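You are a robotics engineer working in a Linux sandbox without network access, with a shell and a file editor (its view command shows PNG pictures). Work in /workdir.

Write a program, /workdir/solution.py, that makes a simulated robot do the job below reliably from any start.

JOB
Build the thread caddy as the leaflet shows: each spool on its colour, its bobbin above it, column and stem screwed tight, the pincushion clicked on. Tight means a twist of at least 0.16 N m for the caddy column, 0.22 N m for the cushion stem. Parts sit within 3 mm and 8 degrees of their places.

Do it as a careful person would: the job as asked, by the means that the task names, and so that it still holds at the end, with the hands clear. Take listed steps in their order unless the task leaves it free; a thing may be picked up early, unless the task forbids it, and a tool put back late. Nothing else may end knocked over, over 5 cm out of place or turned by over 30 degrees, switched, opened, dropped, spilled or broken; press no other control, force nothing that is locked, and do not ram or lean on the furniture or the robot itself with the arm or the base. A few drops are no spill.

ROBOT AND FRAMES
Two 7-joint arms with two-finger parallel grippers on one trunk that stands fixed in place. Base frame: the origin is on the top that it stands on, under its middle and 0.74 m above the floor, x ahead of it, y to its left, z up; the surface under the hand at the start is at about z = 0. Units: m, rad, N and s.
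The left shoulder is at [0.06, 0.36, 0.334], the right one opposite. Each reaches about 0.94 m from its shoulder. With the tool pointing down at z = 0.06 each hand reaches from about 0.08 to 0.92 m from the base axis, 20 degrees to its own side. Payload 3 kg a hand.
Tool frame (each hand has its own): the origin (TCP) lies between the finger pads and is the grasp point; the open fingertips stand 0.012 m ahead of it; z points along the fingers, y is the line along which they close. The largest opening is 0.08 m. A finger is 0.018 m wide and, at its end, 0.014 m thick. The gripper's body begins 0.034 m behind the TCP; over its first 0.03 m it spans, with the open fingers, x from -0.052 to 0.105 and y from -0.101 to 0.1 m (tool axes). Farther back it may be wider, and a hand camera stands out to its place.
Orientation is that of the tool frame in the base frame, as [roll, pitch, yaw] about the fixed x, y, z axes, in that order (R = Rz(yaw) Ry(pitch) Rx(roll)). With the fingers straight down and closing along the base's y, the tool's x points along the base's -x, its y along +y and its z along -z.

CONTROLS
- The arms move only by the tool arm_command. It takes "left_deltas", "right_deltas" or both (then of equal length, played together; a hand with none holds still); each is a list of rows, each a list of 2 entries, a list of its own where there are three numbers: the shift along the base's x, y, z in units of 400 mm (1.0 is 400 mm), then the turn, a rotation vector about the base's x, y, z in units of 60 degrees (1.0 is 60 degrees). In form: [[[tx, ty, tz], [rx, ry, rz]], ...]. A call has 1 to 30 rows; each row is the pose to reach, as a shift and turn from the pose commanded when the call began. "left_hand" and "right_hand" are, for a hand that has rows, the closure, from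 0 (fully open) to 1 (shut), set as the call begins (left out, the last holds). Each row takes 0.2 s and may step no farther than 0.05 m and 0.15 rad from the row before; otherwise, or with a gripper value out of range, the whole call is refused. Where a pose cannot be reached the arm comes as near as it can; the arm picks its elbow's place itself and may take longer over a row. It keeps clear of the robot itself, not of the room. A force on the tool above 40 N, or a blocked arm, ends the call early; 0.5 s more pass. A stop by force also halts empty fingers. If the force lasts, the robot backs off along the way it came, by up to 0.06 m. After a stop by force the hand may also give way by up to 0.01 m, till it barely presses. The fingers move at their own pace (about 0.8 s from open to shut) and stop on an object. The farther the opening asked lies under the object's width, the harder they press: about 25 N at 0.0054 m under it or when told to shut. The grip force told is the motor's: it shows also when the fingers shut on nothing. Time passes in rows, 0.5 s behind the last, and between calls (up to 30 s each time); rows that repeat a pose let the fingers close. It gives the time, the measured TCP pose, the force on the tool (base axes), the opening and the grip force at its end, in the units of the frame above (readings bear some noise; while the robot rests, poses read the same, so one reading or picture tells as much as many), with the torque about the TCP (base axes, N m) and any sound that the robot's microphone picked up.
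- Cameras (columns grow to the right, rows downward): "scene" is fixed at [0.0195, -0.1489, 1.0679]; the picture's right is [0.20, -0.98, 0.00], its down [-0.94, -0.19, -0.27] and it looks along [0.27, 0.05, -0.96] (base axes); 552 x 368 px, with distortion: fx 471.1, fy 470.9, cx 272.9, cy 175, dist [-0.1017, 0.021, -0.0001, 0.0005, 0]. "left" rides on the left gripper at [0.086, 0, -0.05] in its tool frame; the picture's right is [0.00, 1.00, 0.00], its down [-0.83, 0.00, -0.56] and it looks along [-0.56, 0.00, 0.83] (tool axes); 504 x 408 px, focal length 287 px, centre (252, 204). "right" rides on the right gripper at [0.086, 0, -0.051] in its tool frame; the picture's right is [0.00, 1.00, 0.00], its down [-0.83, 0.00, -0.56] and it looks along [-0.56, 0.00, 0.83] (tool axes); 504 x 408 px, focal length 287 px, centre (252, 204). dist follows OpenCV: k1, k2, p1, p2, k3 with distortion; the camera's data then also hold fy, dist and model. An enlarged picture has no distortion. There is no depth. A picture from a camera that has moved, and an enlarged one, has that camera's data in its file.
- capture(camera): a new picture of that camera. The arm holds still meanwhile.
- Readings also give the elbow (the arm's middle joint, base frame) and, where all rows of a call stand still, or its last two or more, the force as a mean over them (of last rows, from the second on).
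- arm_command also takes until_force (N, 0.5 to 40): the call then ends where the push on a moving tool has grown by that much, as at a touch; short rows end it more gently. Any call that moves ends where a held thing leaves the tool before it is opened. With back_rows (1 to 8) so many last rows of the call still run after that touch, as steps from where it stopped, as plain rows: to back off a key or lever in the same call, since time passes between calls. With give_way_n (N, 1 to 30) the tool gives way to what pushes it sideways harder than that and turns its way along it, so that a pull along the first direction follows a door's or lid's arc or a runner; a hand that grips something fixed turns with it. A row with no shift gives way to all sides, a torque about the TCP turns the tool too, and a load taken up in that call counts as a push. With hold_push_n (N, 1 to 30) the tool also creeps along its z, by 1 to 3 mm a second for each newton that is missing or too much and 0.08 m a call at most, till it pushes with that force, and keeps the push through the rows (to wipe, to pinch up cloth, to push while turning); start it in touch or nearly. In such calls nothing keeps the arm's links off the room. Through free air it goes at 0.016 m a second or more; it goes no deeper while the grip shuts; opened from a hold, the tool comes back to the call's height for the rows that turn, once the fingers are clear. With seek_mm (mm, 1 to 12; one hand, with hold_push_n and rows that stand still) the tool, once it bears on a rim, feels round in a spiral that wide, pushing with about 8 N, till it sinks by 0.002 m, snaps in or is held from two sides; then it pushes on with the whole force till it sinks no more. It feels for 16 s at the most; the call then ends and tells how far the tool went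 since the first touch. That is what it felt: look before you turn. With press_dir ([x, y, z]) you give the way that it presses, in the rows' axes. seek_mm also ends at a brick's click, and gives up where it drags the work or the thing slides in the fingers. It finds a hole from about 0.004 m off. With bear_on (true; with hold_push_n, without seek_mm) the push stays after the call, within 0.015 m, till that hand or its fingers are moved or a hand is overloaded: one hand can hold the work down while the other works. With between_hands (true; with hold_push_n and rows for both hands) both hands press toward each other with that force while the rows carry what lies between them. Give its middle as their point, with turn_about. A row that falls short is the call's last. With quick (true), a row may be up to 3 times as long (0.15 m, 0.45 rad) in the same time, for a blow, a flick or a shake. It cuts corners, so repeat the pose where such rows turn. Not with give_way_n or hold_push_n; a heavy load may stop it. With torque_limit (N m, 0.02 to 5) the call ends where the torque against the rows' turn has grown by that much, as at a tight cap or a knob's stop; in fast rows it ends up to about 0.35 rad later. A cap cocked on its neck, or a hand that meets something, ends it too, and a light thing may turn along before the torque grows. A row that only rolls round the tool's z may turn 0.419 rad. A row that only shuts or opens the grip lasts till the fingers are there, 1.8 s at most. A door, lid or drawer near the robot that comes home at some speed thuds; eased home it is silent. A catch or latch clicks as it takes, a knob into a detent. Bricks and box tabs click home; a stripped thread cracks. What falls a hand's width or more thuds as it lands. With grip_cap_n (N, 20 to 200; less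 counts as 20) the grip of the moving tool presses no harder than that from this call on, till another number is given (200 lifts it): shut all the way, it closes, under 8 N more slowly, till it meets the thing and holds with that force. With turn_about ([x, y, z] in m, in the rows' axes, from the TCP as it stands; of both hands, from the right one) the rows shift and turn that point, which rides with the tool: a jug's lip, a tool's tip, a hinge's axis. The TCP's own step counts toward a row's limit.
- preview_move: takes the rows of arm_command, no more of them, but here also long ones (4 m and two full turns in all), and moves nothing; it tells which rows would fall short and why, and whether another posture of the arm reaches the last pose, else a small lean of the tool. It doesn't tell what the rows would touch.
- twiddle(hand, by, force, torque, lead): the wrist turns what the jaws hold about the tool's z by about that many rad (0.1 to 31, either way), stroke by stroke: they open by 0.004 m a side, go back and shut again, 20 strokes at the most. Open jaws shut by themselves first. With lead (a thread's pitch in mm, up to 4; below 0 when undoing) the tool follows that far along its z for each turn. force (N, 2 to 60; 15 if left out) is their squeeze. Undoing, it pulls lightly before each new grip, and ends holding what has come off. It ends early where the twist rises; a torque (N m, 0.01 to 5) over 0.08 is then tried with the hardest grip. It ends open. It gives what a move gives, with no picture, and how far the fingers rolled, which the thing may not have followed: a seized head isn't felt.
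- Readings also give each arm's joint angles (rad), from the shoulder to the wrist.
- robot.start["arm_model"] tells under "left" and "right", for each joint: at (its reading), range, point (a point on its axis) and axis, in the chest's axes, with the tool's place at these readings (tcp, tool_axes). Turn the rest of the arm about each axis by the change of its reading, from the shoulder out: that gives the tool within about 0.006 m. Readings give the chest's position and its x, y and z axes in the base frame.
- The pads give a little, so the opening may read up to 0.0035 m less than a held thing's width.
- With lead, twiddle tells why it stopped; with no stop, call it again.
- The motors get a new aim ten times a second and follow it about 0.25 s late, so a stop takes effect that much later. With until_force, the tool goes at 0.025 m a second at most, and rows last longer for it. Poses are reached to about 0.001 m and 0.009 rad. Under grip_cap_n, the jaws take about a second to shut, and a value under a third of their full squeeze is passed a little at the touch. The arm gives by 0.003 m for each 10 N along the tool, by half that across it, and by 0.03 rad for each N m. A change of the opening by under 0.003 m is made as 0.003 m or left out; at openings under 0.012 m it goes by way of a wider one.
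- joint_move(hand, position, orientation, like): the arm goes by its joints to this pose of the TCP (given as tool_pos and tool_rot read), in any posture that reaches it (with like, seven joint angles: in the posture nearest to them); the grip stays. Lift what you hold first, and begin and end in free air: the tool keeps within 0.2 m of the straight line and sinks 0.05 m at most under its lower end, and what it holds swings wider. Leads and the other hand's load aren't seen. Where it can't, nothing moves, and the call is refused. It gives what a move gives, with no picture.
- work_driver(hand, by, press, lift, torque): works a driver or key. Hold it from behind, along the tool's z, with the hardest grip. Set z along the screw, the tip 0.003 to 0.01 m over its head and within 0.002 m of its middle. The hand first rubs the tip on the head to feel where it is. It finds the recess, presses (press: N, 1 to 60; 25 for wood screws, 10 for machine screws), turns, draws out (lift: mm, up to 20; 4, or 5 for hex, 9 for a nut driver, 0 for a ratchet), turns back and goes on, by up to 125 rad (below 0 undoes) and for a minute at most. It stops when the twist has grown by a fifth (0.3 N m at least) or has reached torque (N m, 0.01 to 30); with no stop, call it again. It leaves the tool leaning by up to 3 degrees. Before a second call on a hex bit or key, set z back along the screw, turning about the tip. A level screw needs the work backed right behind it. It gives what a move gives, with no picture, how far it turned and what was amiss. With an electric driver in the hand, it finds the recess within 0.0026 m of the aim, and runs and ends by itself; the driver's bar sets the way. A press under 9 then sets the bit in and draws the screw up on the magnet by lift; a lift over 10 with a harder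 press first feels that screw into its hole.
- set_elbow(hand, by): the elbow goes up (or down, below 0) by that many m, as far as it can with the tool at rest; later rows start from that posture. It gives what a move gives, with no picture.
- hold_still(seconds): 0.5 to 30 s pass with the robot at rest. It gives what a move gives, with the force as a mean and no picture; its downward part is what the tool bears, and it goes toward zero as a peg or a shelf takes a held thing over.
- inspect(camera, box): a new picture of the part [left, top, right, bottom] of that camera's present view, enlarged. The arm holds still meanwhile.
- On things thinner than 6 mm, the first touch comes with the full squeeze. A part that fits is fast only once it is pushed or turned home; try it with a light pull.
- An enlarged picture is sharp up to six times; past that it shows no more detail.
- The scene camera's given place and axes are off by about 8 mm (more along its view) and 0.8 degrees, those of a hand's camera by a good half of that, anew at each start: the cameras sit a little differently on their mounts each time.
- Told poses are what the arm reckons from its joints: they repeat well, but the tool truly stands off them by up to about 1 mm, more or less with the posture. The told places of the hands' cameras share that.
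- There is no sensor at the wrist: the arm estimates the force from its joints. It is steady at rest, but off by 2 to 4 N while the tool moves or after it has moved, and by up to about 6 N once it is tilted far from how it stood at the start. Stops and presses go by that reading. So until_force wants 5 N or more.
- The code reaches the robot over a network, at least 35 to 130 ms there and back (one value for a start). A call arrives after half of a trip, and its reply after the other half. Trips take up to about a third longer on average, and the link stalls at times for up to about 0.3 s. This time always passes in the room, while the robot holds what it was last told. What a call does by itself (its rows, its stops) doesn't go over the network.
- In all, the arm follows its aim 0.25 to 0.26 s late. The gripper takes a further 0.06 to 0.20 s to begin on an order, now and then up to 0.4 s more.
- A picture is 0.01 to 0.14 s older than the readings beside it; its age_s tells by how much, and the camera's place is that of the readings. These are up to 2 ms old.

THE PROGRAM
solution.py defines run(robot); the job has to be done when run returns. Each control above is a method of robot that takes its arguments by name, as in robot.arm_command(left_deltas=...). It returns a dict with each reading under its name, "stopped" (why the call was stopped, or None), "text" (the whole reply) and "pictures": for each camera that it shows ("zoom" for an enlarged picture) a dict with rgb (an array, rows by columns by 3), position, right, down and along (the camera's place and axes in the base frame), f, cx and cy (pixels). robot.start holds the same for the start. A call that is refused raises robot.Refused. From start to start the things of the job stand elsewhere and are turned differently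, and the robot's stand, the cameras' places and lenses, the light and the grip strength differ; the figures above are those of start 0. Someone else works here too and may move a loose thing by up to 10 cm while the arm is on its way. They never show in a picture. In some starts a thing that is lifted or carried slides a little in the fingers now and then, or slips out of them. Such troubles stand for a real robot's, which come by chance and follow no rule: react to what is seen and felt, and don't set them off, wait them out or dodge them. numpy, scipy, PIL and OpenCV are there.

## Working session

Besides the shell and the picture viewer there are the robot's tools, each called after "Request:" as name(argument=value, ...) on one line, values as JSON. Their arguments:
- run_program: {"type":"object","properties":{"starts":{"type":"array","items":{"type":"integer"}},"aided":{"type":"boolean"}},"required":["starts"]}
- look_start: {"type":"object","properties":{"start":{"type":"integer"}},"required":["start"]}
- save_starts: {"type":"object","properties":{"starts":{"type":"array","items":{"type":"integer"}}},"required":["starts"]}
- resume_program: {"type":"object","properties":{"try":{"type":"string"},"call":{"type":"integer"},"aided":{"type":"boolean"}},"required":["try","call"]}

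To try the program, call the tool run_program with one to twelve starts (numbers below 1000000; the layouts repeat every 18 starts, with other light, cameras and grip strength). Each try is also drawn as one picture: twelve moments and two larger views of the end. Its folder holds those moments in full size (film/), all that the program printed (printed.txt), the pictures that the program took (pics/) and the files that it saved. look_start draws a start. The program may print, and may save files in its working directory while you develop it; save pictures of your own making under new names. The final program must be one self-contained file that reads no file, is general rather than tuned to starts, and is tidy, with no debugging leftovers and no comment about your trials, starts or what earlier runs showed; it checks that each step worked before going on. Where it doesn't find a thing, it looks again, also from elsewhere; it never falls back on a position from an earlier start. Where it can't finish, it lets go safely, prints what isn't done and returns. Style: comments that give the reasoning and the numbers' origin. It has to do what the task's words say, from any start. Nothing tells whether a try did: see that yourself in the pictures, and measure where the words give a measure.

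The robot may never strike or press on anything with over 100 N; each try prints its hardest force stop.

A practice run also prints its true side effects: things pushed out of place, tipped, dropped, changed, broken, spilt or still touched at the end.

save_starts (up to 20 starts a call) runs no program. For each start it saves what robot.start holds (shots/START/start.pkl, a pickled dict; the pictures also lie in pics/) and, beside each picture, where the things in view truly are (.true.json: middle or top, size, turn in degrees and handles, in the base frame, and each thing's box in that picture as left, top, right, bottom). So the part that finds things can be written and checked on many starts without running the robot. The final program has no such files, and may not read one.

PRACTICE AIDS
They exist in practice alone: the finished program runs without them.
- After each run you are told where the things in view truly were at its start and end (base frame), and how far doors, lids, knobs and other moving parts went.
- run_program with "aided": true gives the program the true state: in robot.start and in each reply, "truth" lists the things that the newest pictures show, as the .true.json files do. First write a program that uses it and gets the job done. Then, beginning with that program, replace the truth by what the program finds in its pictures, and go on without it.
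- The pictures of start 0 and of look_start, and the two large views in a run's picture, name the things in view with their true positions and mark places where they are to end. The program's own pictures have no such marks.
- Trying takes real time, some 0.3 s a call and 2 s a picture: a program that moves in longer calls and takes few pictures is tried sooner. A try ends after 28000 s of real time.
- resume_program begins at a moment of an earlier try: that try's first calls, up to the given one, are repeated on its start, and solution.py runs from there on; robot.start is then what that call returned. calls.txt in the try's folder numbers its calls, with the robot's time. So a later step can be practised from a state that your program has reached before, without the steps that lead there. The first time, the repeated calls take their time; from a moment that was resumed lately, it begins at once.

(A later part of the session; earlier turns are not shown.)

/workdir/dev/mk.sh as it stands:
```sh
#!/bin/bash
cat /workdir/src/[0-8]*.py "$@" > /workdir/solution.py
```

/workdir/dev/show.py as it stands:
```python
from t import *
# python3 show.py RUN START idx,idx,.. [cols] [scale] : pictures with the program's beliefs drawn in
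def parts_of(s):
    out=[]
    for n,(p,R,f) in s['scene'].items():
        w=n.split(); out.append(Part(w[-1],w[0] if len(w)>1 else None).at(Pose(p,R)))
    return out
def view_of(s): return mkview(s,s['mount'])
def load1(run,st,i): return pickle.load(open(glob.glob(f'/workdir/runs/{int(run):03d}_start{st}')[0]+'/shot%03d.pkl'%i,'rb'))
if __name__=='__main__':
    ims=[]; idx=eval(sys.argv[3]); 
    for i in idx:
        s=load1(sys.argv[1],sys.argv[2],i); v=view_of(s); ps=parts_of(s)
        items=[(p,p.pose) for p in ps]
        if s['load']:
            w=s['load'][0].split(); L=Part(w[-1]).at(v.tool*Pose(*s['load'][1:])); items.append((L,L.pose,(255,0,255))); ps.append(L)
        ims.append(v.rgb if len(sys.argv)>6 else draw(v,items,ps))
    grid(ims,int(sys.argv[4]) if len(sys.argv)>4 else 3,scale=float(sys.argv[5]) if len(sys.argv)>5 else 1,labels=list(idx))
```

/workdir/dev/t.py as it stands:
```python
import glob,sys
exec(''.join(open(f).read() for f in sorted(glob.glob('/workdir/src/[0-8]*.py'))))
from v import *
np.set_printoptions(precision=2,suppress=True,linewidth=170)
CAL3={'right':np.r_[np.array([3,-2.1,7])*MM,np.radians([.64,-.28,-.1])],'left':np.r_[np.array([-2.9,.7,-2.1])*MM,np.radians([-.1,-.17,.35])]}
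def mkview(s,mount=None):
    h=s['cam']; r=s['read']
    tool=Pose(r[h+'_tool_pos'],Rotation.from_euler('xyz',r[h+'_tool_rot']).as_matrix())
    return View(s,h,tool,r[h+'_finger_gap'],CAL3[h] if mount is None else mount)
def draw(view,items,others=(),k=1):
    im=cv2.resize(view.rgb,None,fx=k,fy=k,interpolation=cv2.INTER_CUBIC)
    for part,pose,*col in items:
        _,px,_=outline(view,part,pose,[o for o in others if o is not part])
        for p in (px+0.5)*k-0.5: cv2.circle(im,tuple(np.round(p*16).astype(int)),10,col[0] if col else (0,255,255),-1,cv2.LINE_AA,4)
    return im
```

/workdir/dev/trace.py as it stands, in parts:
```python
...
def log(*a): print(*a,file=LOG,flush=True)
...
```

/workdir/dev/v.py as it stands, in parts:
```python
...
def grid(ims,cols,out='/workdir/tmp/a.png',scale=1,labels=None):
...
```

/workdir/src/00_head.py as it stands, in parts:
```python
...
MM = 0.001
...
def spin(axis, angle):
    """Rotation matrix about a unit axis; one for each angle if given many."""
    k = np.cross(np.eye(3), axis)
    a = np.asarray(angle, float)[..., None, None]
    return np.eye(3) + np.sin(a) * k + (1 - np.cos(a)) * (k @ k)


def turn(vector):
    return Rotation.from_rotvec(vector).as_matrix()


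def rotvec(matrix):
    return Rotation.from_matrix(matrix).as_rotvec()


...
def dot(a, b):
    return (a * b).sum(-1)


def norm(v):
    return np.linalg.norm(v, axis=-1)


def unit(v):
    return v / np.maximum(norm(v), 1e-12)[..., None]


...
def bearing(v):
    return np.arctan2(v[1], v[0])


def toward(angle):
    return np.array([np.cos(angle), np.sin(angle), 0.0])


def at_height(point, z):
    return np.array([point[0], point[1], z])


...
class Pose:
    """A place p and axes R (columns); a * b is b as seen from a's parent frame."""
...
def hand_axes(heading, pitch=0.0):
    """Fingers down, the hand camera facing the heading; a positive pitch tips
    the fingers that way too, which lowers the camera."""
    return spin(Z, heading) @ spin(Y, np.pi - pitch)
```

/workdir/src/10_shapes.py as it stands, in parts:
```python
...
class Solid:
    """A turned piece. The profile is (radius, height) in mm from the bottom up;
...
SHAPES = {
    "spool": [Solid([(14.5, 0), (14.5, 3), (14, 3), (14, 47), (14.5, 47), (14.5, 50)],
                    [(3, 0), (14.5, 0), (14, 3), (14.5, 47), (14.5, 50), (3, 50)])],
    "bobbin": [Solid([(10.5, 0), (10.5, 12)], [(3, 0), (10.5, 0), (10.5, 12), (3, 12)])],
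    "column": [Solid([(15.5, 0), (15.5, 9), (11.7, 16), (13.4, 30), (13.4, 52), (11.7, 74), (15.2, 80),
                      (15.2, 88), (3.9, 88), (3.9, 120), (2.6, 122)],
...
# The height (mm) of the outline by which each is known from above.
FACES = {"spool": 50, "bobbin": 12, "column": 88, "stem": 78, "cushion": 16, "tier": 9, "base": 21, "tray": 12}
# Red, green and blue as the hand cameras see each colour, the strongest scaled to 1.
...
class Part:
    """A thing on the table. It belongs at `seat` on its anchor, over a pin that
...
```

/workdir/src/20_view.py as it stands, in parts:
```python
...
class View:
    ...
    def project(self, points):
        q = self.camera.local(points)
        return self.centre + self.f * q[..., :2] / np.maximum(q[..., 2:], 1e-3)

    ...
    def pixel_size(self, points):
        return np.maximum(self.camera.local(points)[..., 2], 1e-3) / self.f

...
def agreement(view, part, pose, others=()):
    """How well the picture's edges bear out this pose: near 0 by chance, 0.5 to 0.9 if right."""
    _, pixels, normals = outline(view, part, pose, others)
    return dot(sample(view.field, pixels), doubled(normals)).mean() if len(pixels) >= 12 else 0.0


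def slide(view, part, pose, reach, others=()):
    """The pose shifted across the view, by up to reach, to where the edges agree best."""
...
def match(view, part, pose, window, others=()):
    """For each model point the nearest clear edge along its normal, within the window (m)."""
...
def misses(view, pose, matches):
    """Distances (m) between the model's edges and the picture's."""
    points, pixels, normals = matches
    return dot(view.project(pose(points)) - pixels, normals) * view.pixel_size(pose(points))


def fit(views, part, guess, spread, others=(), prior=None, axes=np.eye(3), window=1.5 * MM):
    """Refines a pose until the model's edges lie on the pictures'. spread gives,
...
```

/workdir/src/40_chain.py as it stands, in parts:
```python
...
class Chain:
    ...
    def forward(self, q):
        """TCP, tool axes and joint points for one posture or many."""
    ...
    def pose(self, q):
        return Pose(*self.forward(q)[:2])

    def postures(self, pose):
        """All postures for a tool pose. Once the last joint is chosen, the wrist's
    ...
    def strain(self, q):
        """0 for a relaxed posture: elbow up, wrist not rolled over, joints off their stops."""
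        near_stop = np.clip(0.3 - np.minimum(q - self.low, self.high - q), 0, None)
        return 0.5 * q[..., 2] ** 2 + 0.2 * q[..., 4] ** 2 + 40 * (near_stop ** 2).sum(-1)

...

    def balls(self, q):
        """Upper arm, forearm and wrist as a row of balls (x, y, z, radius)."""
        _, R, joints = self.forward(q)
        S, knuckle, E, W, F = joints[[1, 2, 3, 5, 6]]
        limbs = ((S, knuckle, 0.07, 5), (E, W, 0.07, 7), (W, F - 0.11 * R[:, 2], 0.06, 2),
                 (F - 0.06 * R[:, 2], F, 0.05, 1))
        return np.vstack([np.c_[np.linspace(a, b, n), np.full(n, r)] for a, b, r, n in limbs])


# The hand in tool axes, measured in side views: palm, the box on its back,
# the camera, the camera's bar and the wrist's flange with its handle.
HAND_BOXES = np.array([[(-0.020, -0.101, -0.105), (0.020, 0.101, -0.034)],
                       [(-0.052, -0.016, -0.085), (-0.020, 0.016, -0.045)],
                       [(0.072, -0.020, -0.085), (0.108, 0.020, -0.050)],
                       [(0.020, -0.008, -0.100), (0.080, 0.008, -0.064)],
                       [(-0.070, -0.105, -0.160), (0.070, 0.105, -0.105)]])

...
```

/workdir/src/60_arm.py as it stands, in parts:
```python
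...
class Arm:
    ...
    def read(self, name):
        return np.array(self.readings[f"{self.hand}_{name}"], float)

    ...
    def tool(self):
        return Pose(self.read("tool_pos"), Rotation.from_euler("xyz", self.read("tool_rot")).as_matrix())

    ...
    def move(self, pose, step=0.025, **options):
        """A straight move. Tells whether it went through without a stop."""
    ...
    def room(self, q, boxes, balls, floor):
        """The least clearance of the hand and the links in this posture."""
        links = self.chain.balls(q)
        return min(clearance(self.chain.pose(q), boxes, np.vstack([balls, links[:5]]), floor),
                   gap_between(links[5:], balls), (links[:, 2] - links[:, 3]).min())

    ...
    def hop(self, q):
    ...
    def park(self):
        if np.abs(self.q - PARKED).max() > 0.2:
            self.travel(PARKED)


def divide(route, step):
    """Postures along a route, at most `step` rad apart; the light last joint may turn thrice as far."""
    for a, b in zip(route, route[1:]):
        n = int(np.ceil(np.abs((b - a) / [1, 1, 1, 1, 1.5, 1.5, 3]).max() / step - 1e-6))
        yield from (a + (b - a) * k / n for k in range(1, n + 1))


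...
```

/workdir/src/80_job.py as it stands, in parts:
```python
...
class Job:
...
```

```bash
cd /workdir/runs; sed -n '/====  green bobbin/,/====  yellow bob/p;/====  orange bobbin/,/====  tier/p' 012_start2/log.txt | grep -v TEXT | grep -v joint | cut -c1-170; sed -n '/====  tier/,$p' 012_start2/log.txt | grep -E "shot|HOLD|LOC"
```

```text
====  green bobbin
  PLAN green bobbin None ('l 1.09 hd -130 p 0.00 d0', 'l 0.62 hd   16 p 0.00 d0') 5.4s
  c209 t451 l arm_c {'left_hand': 0.6125} -> [227.9 791.7 407.1] gap 30.7 F[-1.7  0.8 -0.4] g0   
  shot 46 f 1722
  LOCATE green bobbin [280.1 -162.1 3.9 | ax 0.0 0.0 | yaw -2.4]
  c216 t462 l arm_c  -> [ 280.8 -161.9   41.2] gap 30.7 F[-1.3  0.   1.7] g0   
  shot 47 f 1555
  LOCATE green bobbin [279.0 -163.4 3.4 | ax 0.0 0.0 | yaw 0.7]
  c218 t463 l arm_c  -> [ 279.4 -163.5   33. ] gap 30.7 F[-1.   1.3  1.6] g0   
  c219 t464 l arm_c {'until_force': 7} -> [ 279.5 -163.4   19. ] gap 30.7 F[-1.  -0.2  3.8] g0   
  FEEL left 0.7
  c220 t465 l arm_c {'left_hand': 1.0} -> [ 279.4 -163.4   18.9] gap 19.3 F[-0.9 -0.8  3.5] g36   
  c221 t467 l arm_c  -> [ 279.8 -163.2  129.3] gap 19.3 F[-1.2  1.5 -0.6] g36   
  shot 48 f 1582
  HOLD 0.87 [-0.04 -0.28 16.18 | sw -0.2 side -0.2]
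  c226 t474 l arm_c  -> [353.1  57.7 131.4] gap 19.3 F[-1.9  1.3  0.9] g36   
  shot 49 f 618
  HOLD 0.89 [-0.29 0.06 16.78 | sw -0.2 side -0.2]
  ANCHOR 0.82 [312.7 22.9 -0.2 | ax 0.0 0.0 | yaw 4.5]
  c228 t475 l arm_c  -> [353.4  57.2 109.3] gap 19.3 F[-1.  -0.1  1.4] g36   
  c229 t475 l arm_c  -> [353.3  57.2 109.6] gap 19.3 F[-1.1 -0.2  1.3] g36   
  c230 t476 l arm_c  -> [352.2  57.3 109.7] gap 19.3 F[-1.3  0.2  0.9] g36   
  c231 t478 l arm_c {'until_force': 7} -> [352.7  57.  104.8] gap 19.3 F[ 0.4 -0.8  1.5] g36  stopped in row 7 (left hand): the force on the tool changed by as much as wa
  FEEL left 4.3
  c232 t479 l arm_c {'until_force': 7} -> [352.8  57.  104.7] gap 19.3 F[-0.8 -2.1  1.8] g36  stopped in row 2 (left hand): the force on the tool changed by as much as wa
  FEEL left 16.2
  c233 t480 l arm_c {'left_hand': 0.6125} -> [352.7  57.7 104.5] gap 31.3 F[-0.2 -1.9  0.9] g0   
  c234 t481 l arm_c  -> [352.5  58.1 129.8] gap 31.3 F[ 0.1  0.4 -2. ] g0   
  shot 50 f 1501
  SEAT 0.07 [ 0.66 -3.93 -2.22] [353.0 57.4 71.8 | ax 0.0 0.0 | yaw 4.5]
====  yellow bobbin
====  orange bobbin
  PLAN orange bobbin None ('l 0.46 hd  -70 p 0.00 d0', 'l 0.59 hd -128 p 0.00 d0') 2.2s
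  c241 t496 l arm_c {'left_hand': 0.6125} -> [ 295.  -259.1  299.9] gap 31.3 F[-0.6 -0.2  0.8] g0   
  shot 51 f 1722
  LOCATE orange bobbin [335.7 -225.1 3.9 | ax 0.0 0.0 | yaw 8.8]
  c244 t500 l arm_c  -> [ 335.3 -225.2   40.3] gap 31.3 F[-1.   1.   0.8] g0   
  shot 52 f 1521
  LOCATE orange bobbin [336.1 -225.2 3.3 | ax 0.0 0.0 | yaw 5.6]
  c246 t500 l arm_c  -> [ 335.5 -225.9   32.4] gap 31.3 F[-2.   0.9  2.6] g0   
  c247 t501 l arm_c  -> [ 335.6 -225.7   32.4] gap 31.3 F[-1.9  1.   2.6] g0   
  c248 t502 l arm_c  -> [ 335.8 -225.    32.2] gap 31.3 F[-1.4 -0.8  1.2] g0   
  c249 t503 l arm_c {'until_force': 7} -> [ 336.6 -224.3   17.5] gap 31.3 F[-1.2  0.1  1.3] g0   
  FEEL left 1.3
  c250 t504 l arm_c {'left_hand': 1.0} -> [ 336.5 -225.2   18. ] gap 19.3 F[-2.  0.  2.] g36   
  c251 t506 l arm_c  -> [ 336.1 -224.8  128.9] gap 19.3 F[-1.7 -0.3 -0.8] g36   
  shot 53 f 1582
  HOLD 0.88 [-2.01 -0.44 15.09 | sw 0.1 side -0.0]
  c254 t509 l arm_c  -> [301.9 -27.7 129.6] gap 19.3 F[-2.6 -0.3  2.4] g36   
  shot 54 f 613
  HOLD 0.86 [-1.76 -0.44 14.74 | sw 0.1 side 0.0]
  ANCHOR 0.91 [312.6 22.6 -0.2 | ax 0.0 0.0 | yaw 4.7]
  c256 t510 l arm_c  -> [301.7 -28.1 107. ] gap 19.3 F[-0.9  0.9  1.3] g36   
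  c257 t512 l arm_c {'until_force': 7} -> [301.1 -28.9  99. ] gap 19.3 F[-3.8 -2.4  3.4] g36   
  FEEL left 1.3
  c258 t513 l arm_c {'until_force': 7} -> [301.1 -28.9  86.6] gap 19.3 F[-3.7 -3.3  4.3] g35   
  FEEL left 1.2
  c259 t514 l arm_c {'left_hand': 0.6125} -> [302.1 -27.6  86.6] gap 31.5 F[-2.1 -0.8  2.1] g0   
  c260 t515 l arm_c  -> [301.6 -28.2 129.3] gap 31.5 F[-1.5  0.  -0.2] g0   
  shot 55 f 1501
  SEAT 0.71 [-0.06 -0.17 -0.95] [300.4 -29.0 71.8 | ax 0.0 0.0 | yaw 4.7]
====  red bobbin
  PLAN red bobbin None ('r 2.00 hd -140 p -0.50 d0', 'r 0.75 hd  147 p -0.50 d0') 4.4s
  c267 t530 r arm_c {'right_hand': 0.6125} -> [ 228.9 -792.4  407.3] gap 31.3 F[-0.3 -1.3  0.5] g0   
  shot 56 f 1722
  LOCATE red bobbin [261.8 251.6 4.0 | ax 0.0 0.0 | yaw 1.1]
  c275 t544 r arm_c  -> [262.1 250.9  40.5] gap 31.3 F[-1.1 -0.8  1. ] g0   
  shot 57 f 1461
  LOCATE red bobbin [261.7 251.3 3.9 | ax 0.0 0.0 | yaw -0.5]
  c277 t545 r arm_c  -> [262.1 251.1  32.7] gap 31.3 F[-0.4 -0.2  1. ] g0   
  c278 t546 r arm_c {'until_force': 7} -> [262.6 251.5  22.1] gap 31.3 F[-0.7 -0.7  0.2] g0   
  FEEL left 0.9
  c279 t547 r arm_c {'right_hand': 1.0} -> [262.6 251.5  22. ] gap 19.3 F[-0.7 -0.6  0.3] g36   
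  c280 t550 r arm_c  -> [262.3 252.1 131.8] gap 19.3 F[-0.5 -1.1  0.5] g36   
  shot 58 f 1461
  HOLD 0.85 [-11.27 -0.34 16.82 | sw 28.9 side -0.1]
  c285 t556 r arm_c  -> [260.6  16.8 135.2] gap 19.3 F[-0.7 -0.9  0.4] g36   
  shot 59 f 802
  HOLD 0.86 [-11.63 -0.18 16.83 | sw 29.2 side -0.1]
  ANCHOR 0.72 [313.2 22.9 -0.0 | ax 0.0 0.0 | yaw 4.7]
  c287 t557 r arm_c  -> [261.6  17.8 113.2] gap 19.3 F[-1.4 -1.4  0.5] g36   
  c288 t558 r arm_c  -> [261.6  17.6 112.9] gap 19.3 F[-1.6 -1.4  0.7] g36   
  c289 t560 r arm_c {'until_force': 7} -> [261.4  17.8 104.8] gap 19.3 F[-2.4  0.7  0.5] g36   
  FEEL left 0.8
  c290 t561 r arm_c {'until_force': 7} -> [261.2  17.9  92.4] gap 19.3 F[-1.3 -0.1  1. ] g36   
  FEEL left 0.9
  c291 t562 r arm_c {'right_hand': 0.6125} -> [261.2  17.9  92.3] gap 31.3 F[-1.1 -0.6  1.1] g0   
  c292 t563 r arm_c  -> [262.   17.  147.9] gap 31.3 F[-2.1 -1.1 -0.4] g0   
  shot 60 f 1662
  SEAT 0.93 [-0.59  0.32 -3.51] [260.3 18.6 72.0 | ax 0.0 0.0 | yaw 4.7]
====  tier
  shot 61 f 427
  LOCATE tier [445.3 -255.4 4.3 | ax 0.0 0.0 | yaw 10.7]
  shot 62 f 354
  LOCATE tier [445.2 -255.4 4.2 | ax 0.0 0.0 | yaw 10.7]
  shot 63 f 319
  HOLD 0.93 [42.38 14.86 70.99 | sw 0.2 side -0.0]
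  shot 64 f 319
  HOLD 0.93 [42.53 14.71 70.99 | sw 0.2 side -0.0]
```

```bash
cd /workdir/dev; python3 show.py 12 2 46,47,48,52,53,57,58,60,64 3 1
```

```text
(no output)
```

View /workdir/tmp/a.png

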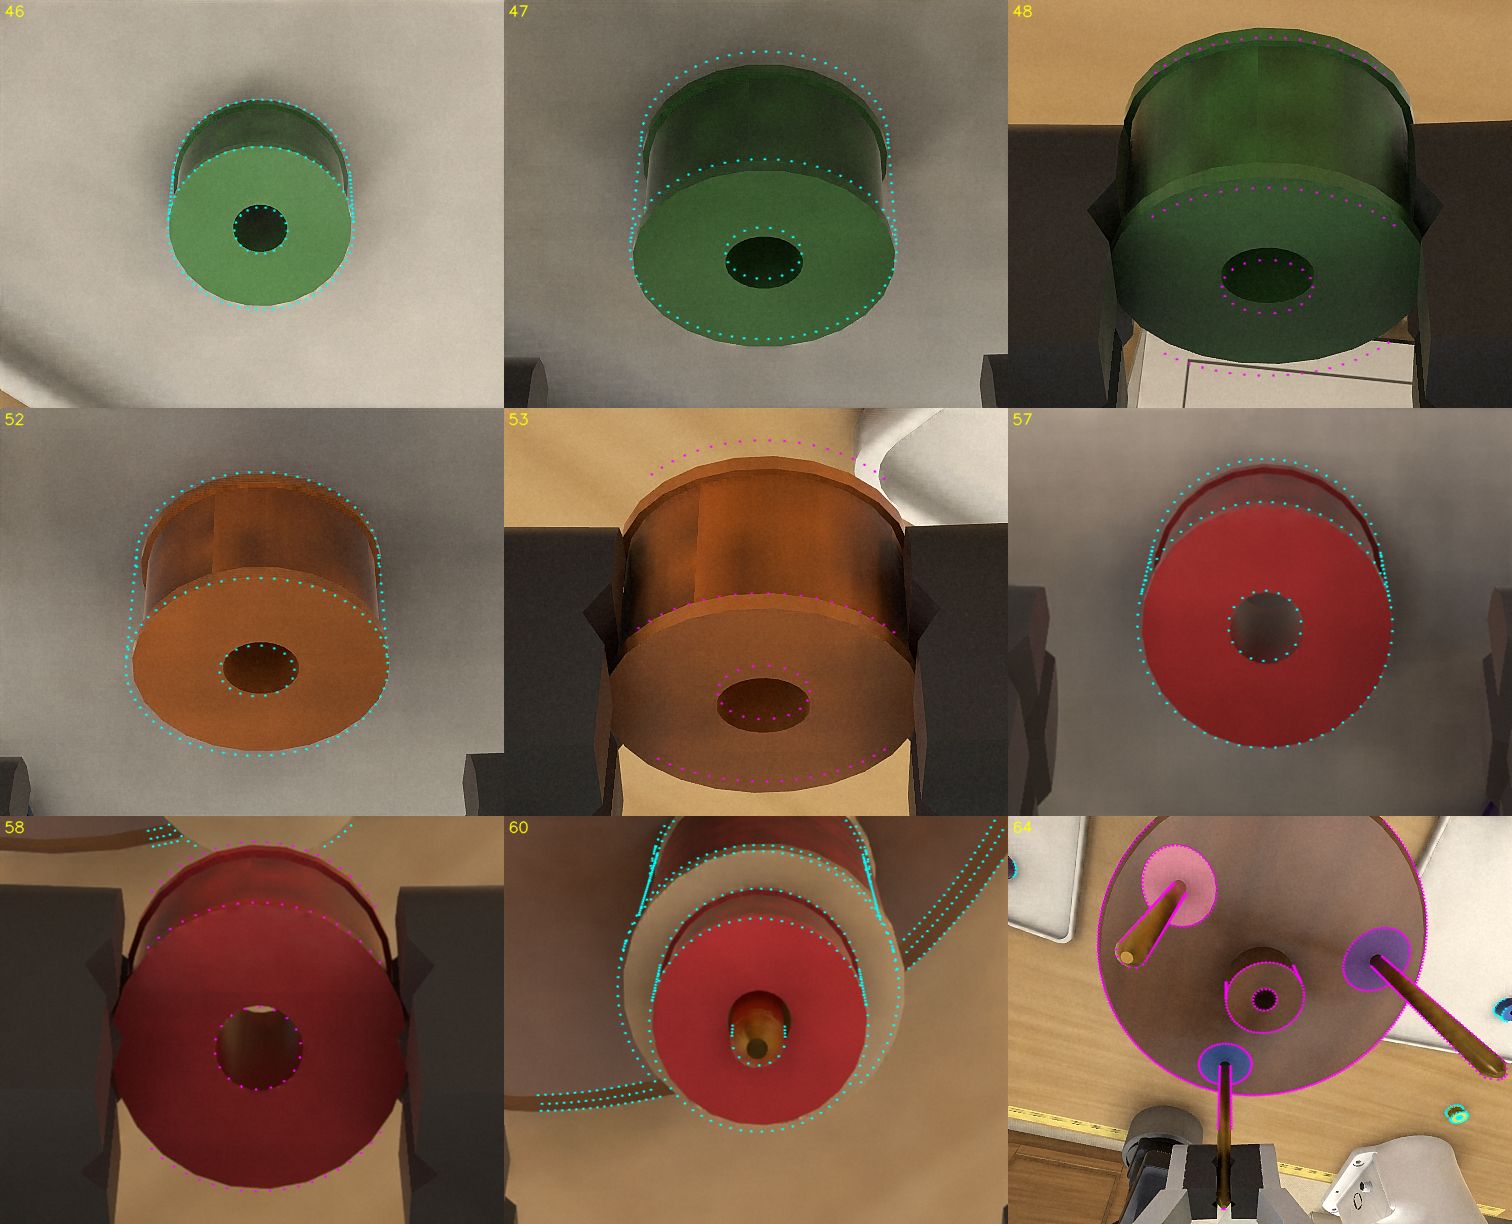

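```bash
cd /workdir/runs; sed -n '/====  green bobbin/,/====  yellow bob/p' 012_start1/log.txt | cut -c1-150; sed -n '/====  red spool/,/====  teal bob/p' 012_start2/log.txt | grep -v TEXT | tail -12| cut -c1-170;  grep -E "^green bob" 012_start1/log.txt; cd ../dev; python3 show.py 12 1 46,47 2 1
```

```text
====  green bobbin
  PLAN green bobbin None ('l 0.43 hd   -0 p 0.00 d0', 'l 0.88 hd   64 p 0.00 d0') 3.2s
  c199 t436 r joint  -> [480.9 -90.2 326.8] gap 30.9 F[2.6 0.3 0.7] g0   
  c200 t437 r joint  -> [ 549.5 -373.5  353.9] gap 30.9 F[ 3.2  0.9 -1.2] g0   
  c201 t439 r joint  -> [ 449.5 -636.   379.9] gap 30.9 F[ 2.   1.2 -2.2] g0   
  c202 t441 r joint  -> [ 227.9 -792.5  407.6] gap 30.9 F[ 1.7 -0.7 -1. ] g0   
  c203 t443 l arm_c {'left_hand': 0.6125} -> [228.  792.7 407.6] gap 30.9 F[0.2 0.3 0.4] g0   
  c204 t446 l joint  -> [532.5 570.  323.2] gap 30.9 F[-0.8 -0.5 -0.3] g0   
  c205 t448 l joint  -> [575.8 164.3 229.2] gap 30.9 F[-1.5  1.4  0.5] g0   
  c206 t451 l joint  -> [ 296.7 -154.3  129.1] gap 30.9 F[-1.   0.8 -0.4] g0   
  shot 46 f 1722
  LOCATE green bobbin [296.5 -154.1 3.9 | ax 0.0 0.0 | yaw 2.9]
  c208 t452 l arm_c  -> [ 296.7 -153.6   40.8] gap 30.9 F[-2.   0.1  1.2] g0   
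  shot 47 f 1521
SETBACK it is not where it was
  c210 t455 l arm_c  -> [ 297.1 -153.5  300.4] gap 30.9 F[-1.9  1.6 -0.5] g0   
====  yellow bobbin
  ANCHOR 0.72 [312.7 23.0 -0.0 | ax 0.0 0.0 | yaw 4.5]
  c190 t408 l arm_c  -> [260.5  18.8 138.1] gap 27.5 F[-1.8  0.9  2.1] g35   
  c191 t409 l arm_c  -> [260.5  17.9 137.7] gap 27.5 F[-1.8  0.3  2.8] g36   
  c192 t411 l arm_c {'until_force': 7} -> [260.7  17.7 129.3] gap 27.5 F[-1.1  0.5  3.5] g36   
  FEEL left 0.6
  c193 t414 l arm_c {'until_force': 7} -> [260.5  17.7  95.5] gap 27.5 F[-0.7 -0.4  1.7] g36  stopped in row 9 (left hand): the force on the tool changed by as much as wa
  FEEL left 19.6
  c194 t414 l arm_c {'left_hand': 0.5125} -> [260.6  17.6  95.6] gap 38.6 F[-0.4 -0.4  1.7] g0   
  c195 t416 l arm_c  -> [260.7  18.5 175.2] gap 38.6 F[-0.6  1.2  0.2] g0   
  shot 45 f 1084
  SEAT 0.76 [-0.53 -0.44 -0.29] [259.8 18.8 22.0 | ax 0.0 0.0 | yaw 4.5]
====  teal bobbin
green bobbin [296.3 -154.3 4.0 | ax 0.0 0.0 | yaw 1.3]
```

View /workdir/tmp/a.png

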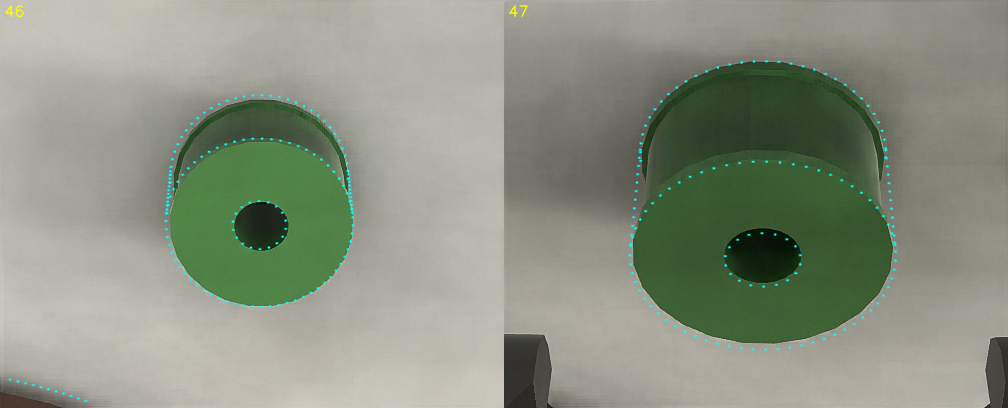

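```bash
cd /workdir/dev; cat > dims.py <<'EOF'
from show import *
import re
def shots_for(run,st,word,what='LOCATE'):
    L=open(glob.glob(f'/workdir/runs/{run:03d}_start{st}')[0]+'/log.txt').read().split('\n'); out=[]; cur=None
    for i,l in enumerate(L):
        if l.startswith('===='): cur=l[4:].strip()
        m=re.match(r'  shot (\d+)',l)
        if m and cur and word in cur and what in L[i+1]: out.append((cur,int(m.group(1))))
    return out
def fitdims(build,x0,data,iters=5):
    x=np.array(x0,float); poses=[d[1] for d in data]
    for it in range(iters):
        P_=Part('bobbin'); P_.solids=build(x)
        M=[]
        for k,(v,p0,oth) in enumerate(data):
            p=slide(v,P_,poses[k],0.002,oth) if it==0 else poses[k]
            poses[k]=fit([v],P_,p,[.01,.01,.3*MM,0,0,0],oth,p0,window=0.5*MM); M.append(match(v,P_,poses[k],0.3*MM,oth))
        # group the misses by ring / side
        rows={}
        for (v,p0,oth),p,m in zip(data,poses,M):
            pts,px,n=m; r=norm(pts[:,:2])*1000; h=pts[:,2]*1000
            e=misses(v,p,m)*1000
            dr=dot(v.project(p(pts+1e-5*unit(pts*[1,1,0])))-v.project(p(pts)),n)*v.pixel_size(p(pts))/1e-5
            dh=dot(v.project(p(pts+1e-5*Z))-v.project(p(pts)),n)*v.pixel_size(p(pts))/1e-5
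            for a in zip(r,h,e,dr,dh):
                ring=[tuple(np.round(c[0]*1000,2)) for s in P_.solids for c in s.circles if abs(c[0][0]*1000-a[0])<.02 and abs(c[0][1]*1000-a[1])<.02]
                rows.setdefault(ring[0] if ring else ('side',round(a[0])),[]).append(a[2:])
    for k,a in sorted(rows.items(),key=str):
        a=np.array(a); w=np.ones(len(a))
        for _ in range(5):
            J=a[:,1:]; s=np.linalg.solve(J.T@(w[:,None]*J)+.5*np.eye(2),-J.T@(w*a[:,0])); res=a[:,0]+J@s; w=1/(1+(res/.08)**2)
        print(k,len(a),'dr,dh',s,'rms %.2f'%np.std(res))
    print('z',np.array([p.p[2]-d[1].p[2] for p,d in zip(poses,data)])*1000)
    print('agree',np.array([agreement(d[0],P_,p,d[2]) for p,d in zip(poses,data)]))
    return P_,poses
def gather(word,runs,what='LOCATE'):
    data=[]
    for run,st in runs:
        for name,i in shots_for(run,st,word,what):
            s=load1(run,st,i); v=view_of(s); ps=parts_of(s); me=[p for p in ps if p.name==name][0]
            data.append((v,Pose(at_height(me.pose.p,.004 if me.pose.p[2]>.002 else 0)),[p for p in ps if p is not me and norm(p.pose.p-me.pose.p)<.15]))
    return data
if __name__=='__main__':
    R=[(12,s) for s in (0,1,2,3)]
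    data=gather('bobbin',R); print(len(data))
    def bob(x):
        R_,t,rt,b,H=x
        return [Solid([(R_,0),(R_,t),(rt,t),(rt,H-t),(R_,H-t),(R_,H)],[(b,0),(R_,0),(R_,t),(R_,H-t),(R_,H),(b,H)])]
    P_,poses=fitdims(bob,[10.2,1,9.6,3,11.7],data)
    grid([draw(d[0],[(P_,p)],d[2]) for d,p in list(zip(data,poses))[1::2][:6]],3)
    data=gather('spool',R); print(len(data))
    fitdims(lambda x:SHAPES['spool'],[0],data[::2],3)
EOF
OMP_NUM_THREADS=1 python3 dims.py
```

```text
15
('side', 10) 118 dr,dh [ 0.09 -0.  ] rms 0.11
(np.float64(10.2), np.float64(0.0)) 513 dr,dh [-0.    0.02] rms 0.10
(np.float64(10.2), np.float64(1.0)) 523 dr,dh [0.06 0.08] rms 0.07
(np.float64(10.2), np.float64(10.7)) 561 dr,dh [0.07 0.05] rms 0.11
(np.float64(10.2), np.float64(11.7)) 958 dr,dh [0.06 0.06] rms 0.06
(np.float64(3.0), np.float64(11.7)) 270 dr,dh [0.03 0.1 ] rms 0.04
(np.float64(9.6), np.float64(1.0)) 35 dr,dh [0.13 0.02] rms 0.09
z [0.22 0.25 0.27 0.22 0.32 0.28 0.33 0.1  0.32 0.25 0.44 0.21 0.42 0.22 0.2 ]
agree [0.89 0.89 0.87 0.86 0.68 0.9  0.84 0.94 0.9  0.87 0.81 0.9  0.84 0.91 0.82]
38
('side', 14) 1583 dr,dh [-0.03 -0.  ] rms 0.14
('side', 15) 18 dr,dh [-0.03  0.  ] rms 0.10
(np.float64(14.0), np.float64(3.0)) 446 dr,dh [-0.04 -0.  ] rms 0.21
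(np.float64(14.5), np.float64(0.0)) 829 dr,dh [-0.01 -0.07] rms 0.11
(np.float64(14.5), np.float64(3.0)) 165 dr,dh [0.01 0.02] rms 0.15
(np.float64(14.5), np.float64(47.0)) 852 dr,dh [-0.01 -0.06] rms 0.07
(np.float64(14.5), np.float64(50.0)) 1705 dr,dh [-0.01  0.02] rms 0.06
(np.float64(3.0), np.float64(50.0)) 342 dr,dh [-0.01  0.04] rms 0.06
z [-0.15 -0.08 -0.23 -0.17  0.04  0.12  0.01  0.06  0.01  0.12  0.21  0.19 -0.15 -0.15  0.06  0.08 -0.02  0.11  0.09]
agree [0.74 0.77 0.77 0.74 0.74 0.73 0.73 0.72 0.7  0.71 0.67 0.72 0.73 0.76 0.78 0.77 0.78 0.78 0.74]
```

View /workdir/tmp/a.png

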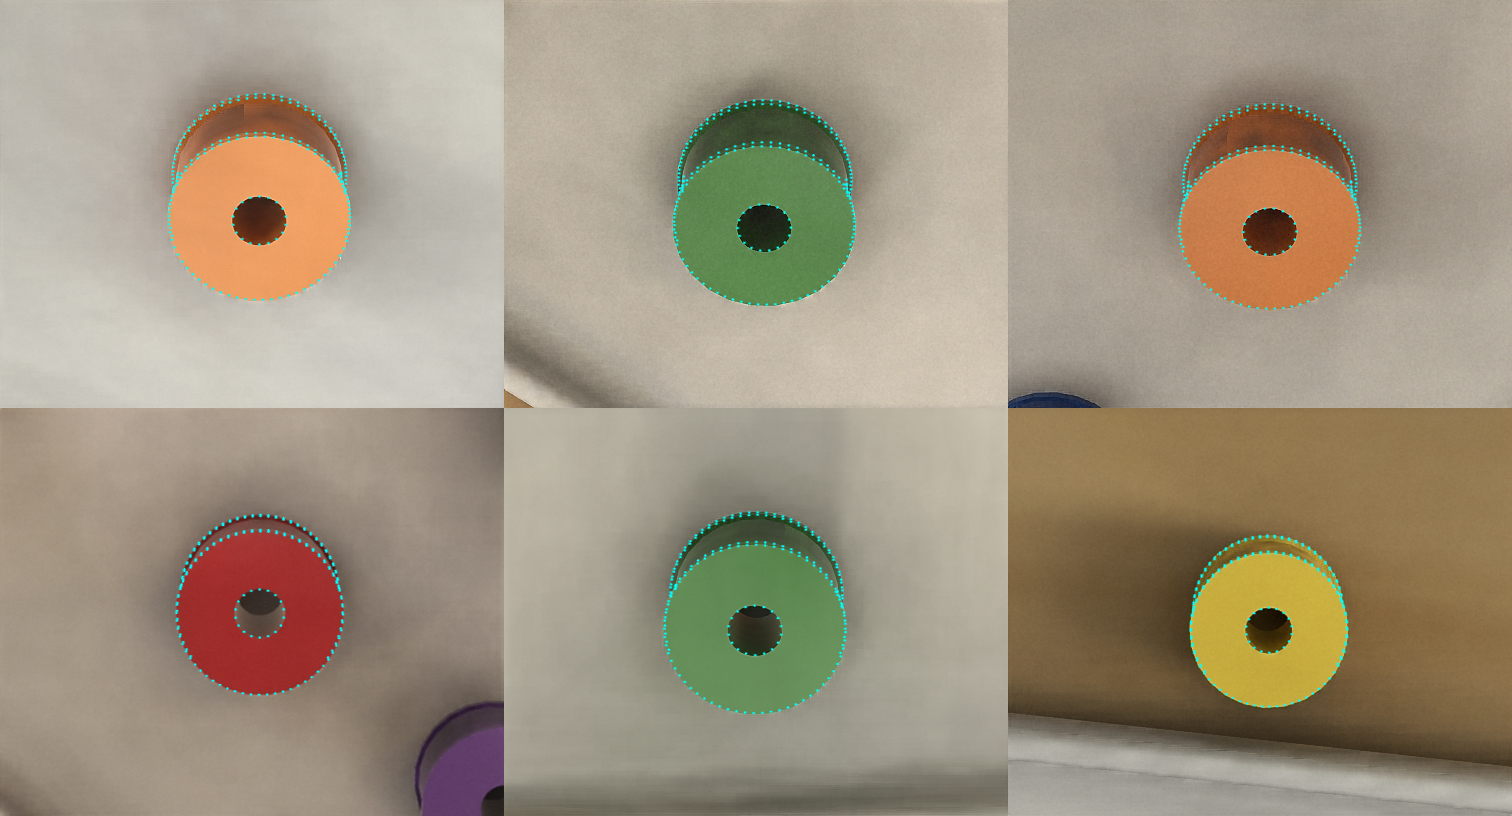

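```bash
cd /workdir; python3 - <<'EOF'
import re
p='src/10_shapes.py'; s=open(p).read()
s=s.replace('''"bobbin": [Solid([(10.5, 0), (10.5, 12)], [(3, 0), (10.5, 0), (10.5, 12), (3, 12)])],''',
'''"bobbin": [Solid([(10.25, 0), (10.25, 1), (9.7, 1), (9.7, 10.7), (10.25, 10.7), (10.25, 11.7)],
                     [(3, 0), (10.25, 0), (10.25, 1), (10.25, 10.7), (10.25, 11.7), (3, 11.7)])],''')
s=s.replace('"bobbin": 12, "column"','"bobbin": 11.7, "column"')
open(p,'w').write(s)
p='src/40_chain.py'; s=open(p).read()
old=s[s.index('    def balls(self, q):'):s.index('# The hand in tool axes')]
new='''    def balls(self, q):
        """The links as balls (x, y, z, radius): the first seven are shoulder and upper
        arm, then come elbow, forearm and wrist. The joints' housings stand out sideways."""
        _, R, joints = self.forward(q)
        S, knuckle, E, W, F = joints[[1, 2, 3, 5, 6]]
        across, turned = [], np.eye(3)
        for axis, angle in zip(self.axes, q - self.at):
            across.append(turned @ axis)
            turned = turned @ spin(axis, angle)
        limbs = ((S - 0.07 * across[1], S + 0.07 * across[1], 0.065, 3), (0.75 * S + 0.25 * knuckle, knuckle, 0.065, 4),
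                 (E - 0.055 * across[3], E + 0.055 * across[3], 0.065, 2), (E, W + 0.07 * across[5], 0.06, 7),
                 (0.5 * (E + W), W, 0.055, 4), (F - 0.107 * R[:, 2], F, 0.055, 3))
        return np.vstack([np.c_[np.linspace(a, b, n), np.full(n, r)] for a, b, r, n in limbs])


'''
s=s.replace(old,new); open(p,'w').write(s)
EOF
cat > dev/e9.py <<'EOF'
def best_q(arm,pose):
    ps=arm.chain.postures(pose)
    return ps[arm.chain.strain(ps).argmin()] if len(ps) else None
def go(arm,pose):
    q=best_q(arm,pose)
    if q is None: return False
    try:
        for p in divide([arm.q,q],0.8): arm.hop(p)
        return True
    except Setback: return False
def run(robot):
    import re
    job=Job(robot); L,R=job.arms; OUT=[]
    for arm in job.arms: arm.move(Pose(at_height(arm.tool.p, 0.4), arm.tool.R))
    rng=np.random.default_rng(1)
    for arm in (R,L):
        side=1 if arm is L else -1
        arm.other.park()
        for target,name,starts in ((arm.other.chain.shoulder,'other',[(0.42,-side*0.15,0.34),(0.40,-side*0.33,0.34)]),(arm.chain.shoulder,'own',[(0.45,side*0.36,0.34),(0.33,side*0.1,0.34)]),(np.zeros(3),'post',[(0.36,0,0.34)])):
          for st in starts:
            for hd in rng.uniform(-np.pi,np.pi,3):
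                if not go(arm,Pose(st,hand_axes(hd,0))): continue
                for k in range(6):
                    # first down to the level and tilted, then toward the target
                    T=arm.tool; b=bearing(T.p-target); h=hd+rng.uniform(-.5,.5)
                    pitch=rng.choice([0,.4,.8,1.1])*(-1 if np.cos(h-b)>0 else 1)
                    z=rng.choice([0.025,0.06,0.12,0.2])
                    ax=hand_axes(h,pitch); mid=at_height(T.p,z); end=at_height(target+0.07*toward(b+rng.uniform(-1,1)),z)
                    poses=[Pose(T.p+(mid-T.p)*i/5,turn(rotvec(ax@T.R.T)*i/5)@T.R) for i in range(1,6)]+[Pose(mid+(end-mid)*i/25,ax) for i in range(1,26)]
                    rows=[[((p.p-T.p)/.4).tolist(),(rotvec(p.R@T.R.T)/(np.pi/3)).tolist()] for p in poses]
                    r=robot.preview_move(**{arm.hand+'_deltas':rows})
                    OUT.append(dict(hand=arm.hand,name=name,q=arm.q,oq=arm.other.q,poses=[(p.p,p.R) for p in poses],text=r['text'],gap=arm.gap))
        go(arm,Pose((0.42,side*0.2,0.4),hand_axes(0,0)))
    pickle.dump(OUT,open('oracle.pkl','wb'))
EOF
dev/mk.sh dev/trace.py dev/e9.py; sed -i 's/links\[:5\]/links[:7]/; s/links\[5:\]/links[7:]/' src/60_arm.py; dev/mk.sh dev/trace.py dev/e9.py
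```

```text
(no output)
```

Request:
run_program(starts=[3])

```text
start 3: the program ran to its end; ended at 160 s after 237 calls; force stops 0; side effects: none; picture: runs/014_start3/film.png
truly, at the start (base frame, m): caddy tier middle [0.361, -0.217, 0.043], turned -97.0 degrees; silk spool middle [0.287, -0.087, 0.029], turned -97.0 degrees; silk bobbin middle [0.33, 0.33, 0.01], turned 86.0 degrees; silk spool middle [0.455, 0.26, 0.029], turned -97.0 degrees; silk bobbin middle [0.256, -0.172, 0.01], turned -179.0 degrees; silk spool middle [0.399, 0.421, 0.029], turned -97.0 degrees; silk bobbin middle [0.157, -0.222, 0.006], turned 26.0 degrees; silk spool middle [0.38, 0.266, 0.029], turned -97.0 degrees; silk bobbin middle [0.246, -0.067, 0.01], turned -75.0 degrees; silk spool middle [0.346, -0.093, 0.029], turned -97.0 degrees; silk bobbin middle [0.3, 0.437, 0.01], turned -97.0 degrees; silk spool middle [0.389, 0.343, 0.029], turned -97.0 degrees; silk bobbin middle [0.208, -0.15, 0.01], turned -86.0 degrees; silk spool middle [0.344, 0.399, 0.029], turned -97.0 degrees; silk bobbin middle [0.288, 0.289, 0.01], turned -83.0 degrees; silk spool middle [0.335, 0.289, 0.029], turned 76.0 degrees
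truly, at the end (base frame, m): caddy tier middle [0.361, -0.217, 0.043], turned -97.0 degrees; silk spool middle [0.287, -0.087, 0.029], turned -97.0 degrees; silk bobbin middle [0.33, 0.33, 0.01], turned 86.0 degrees; silk spool middle [0.455, 0.26, 0.029], turned -97.0 degrees; silk bobbin middle [0.256, -0.172, 0.01], turned -179.0 degrees; silk spool middle [0.399, 0.421, 0.029], turned -97.0 degrees; silk bobbin middle [0.157, -0.222, 0.006], turned 26.0 degrees; silk spool middle [0.38, 0.266, 0.029], turned -97.0 degrees; silk bobbin middle [0.246, -0.067, 0.01], turned -75.0 degrees; silk spool middle [0.346, -0.093, 0.029], turned -97.0 degrees; silk bobbin middle [0.3, 0.437, 0.01], turned -97.0 degrees; silk spool middle [0.389, 0.343, 0.029], turned -97.0 degrees; silk bobbin middle [0.208, -0.15, 0.01], turned -86.0 degrees; silk spool middle [0.344, 0.399, 0.029], turned -97.0 degrees; silk bobbin middle [0.288, 0.289, 0.01], turned -83.0 degrees; silk spool middle [0.335, 0.289, 0.029], turned 76.0 degrees
```

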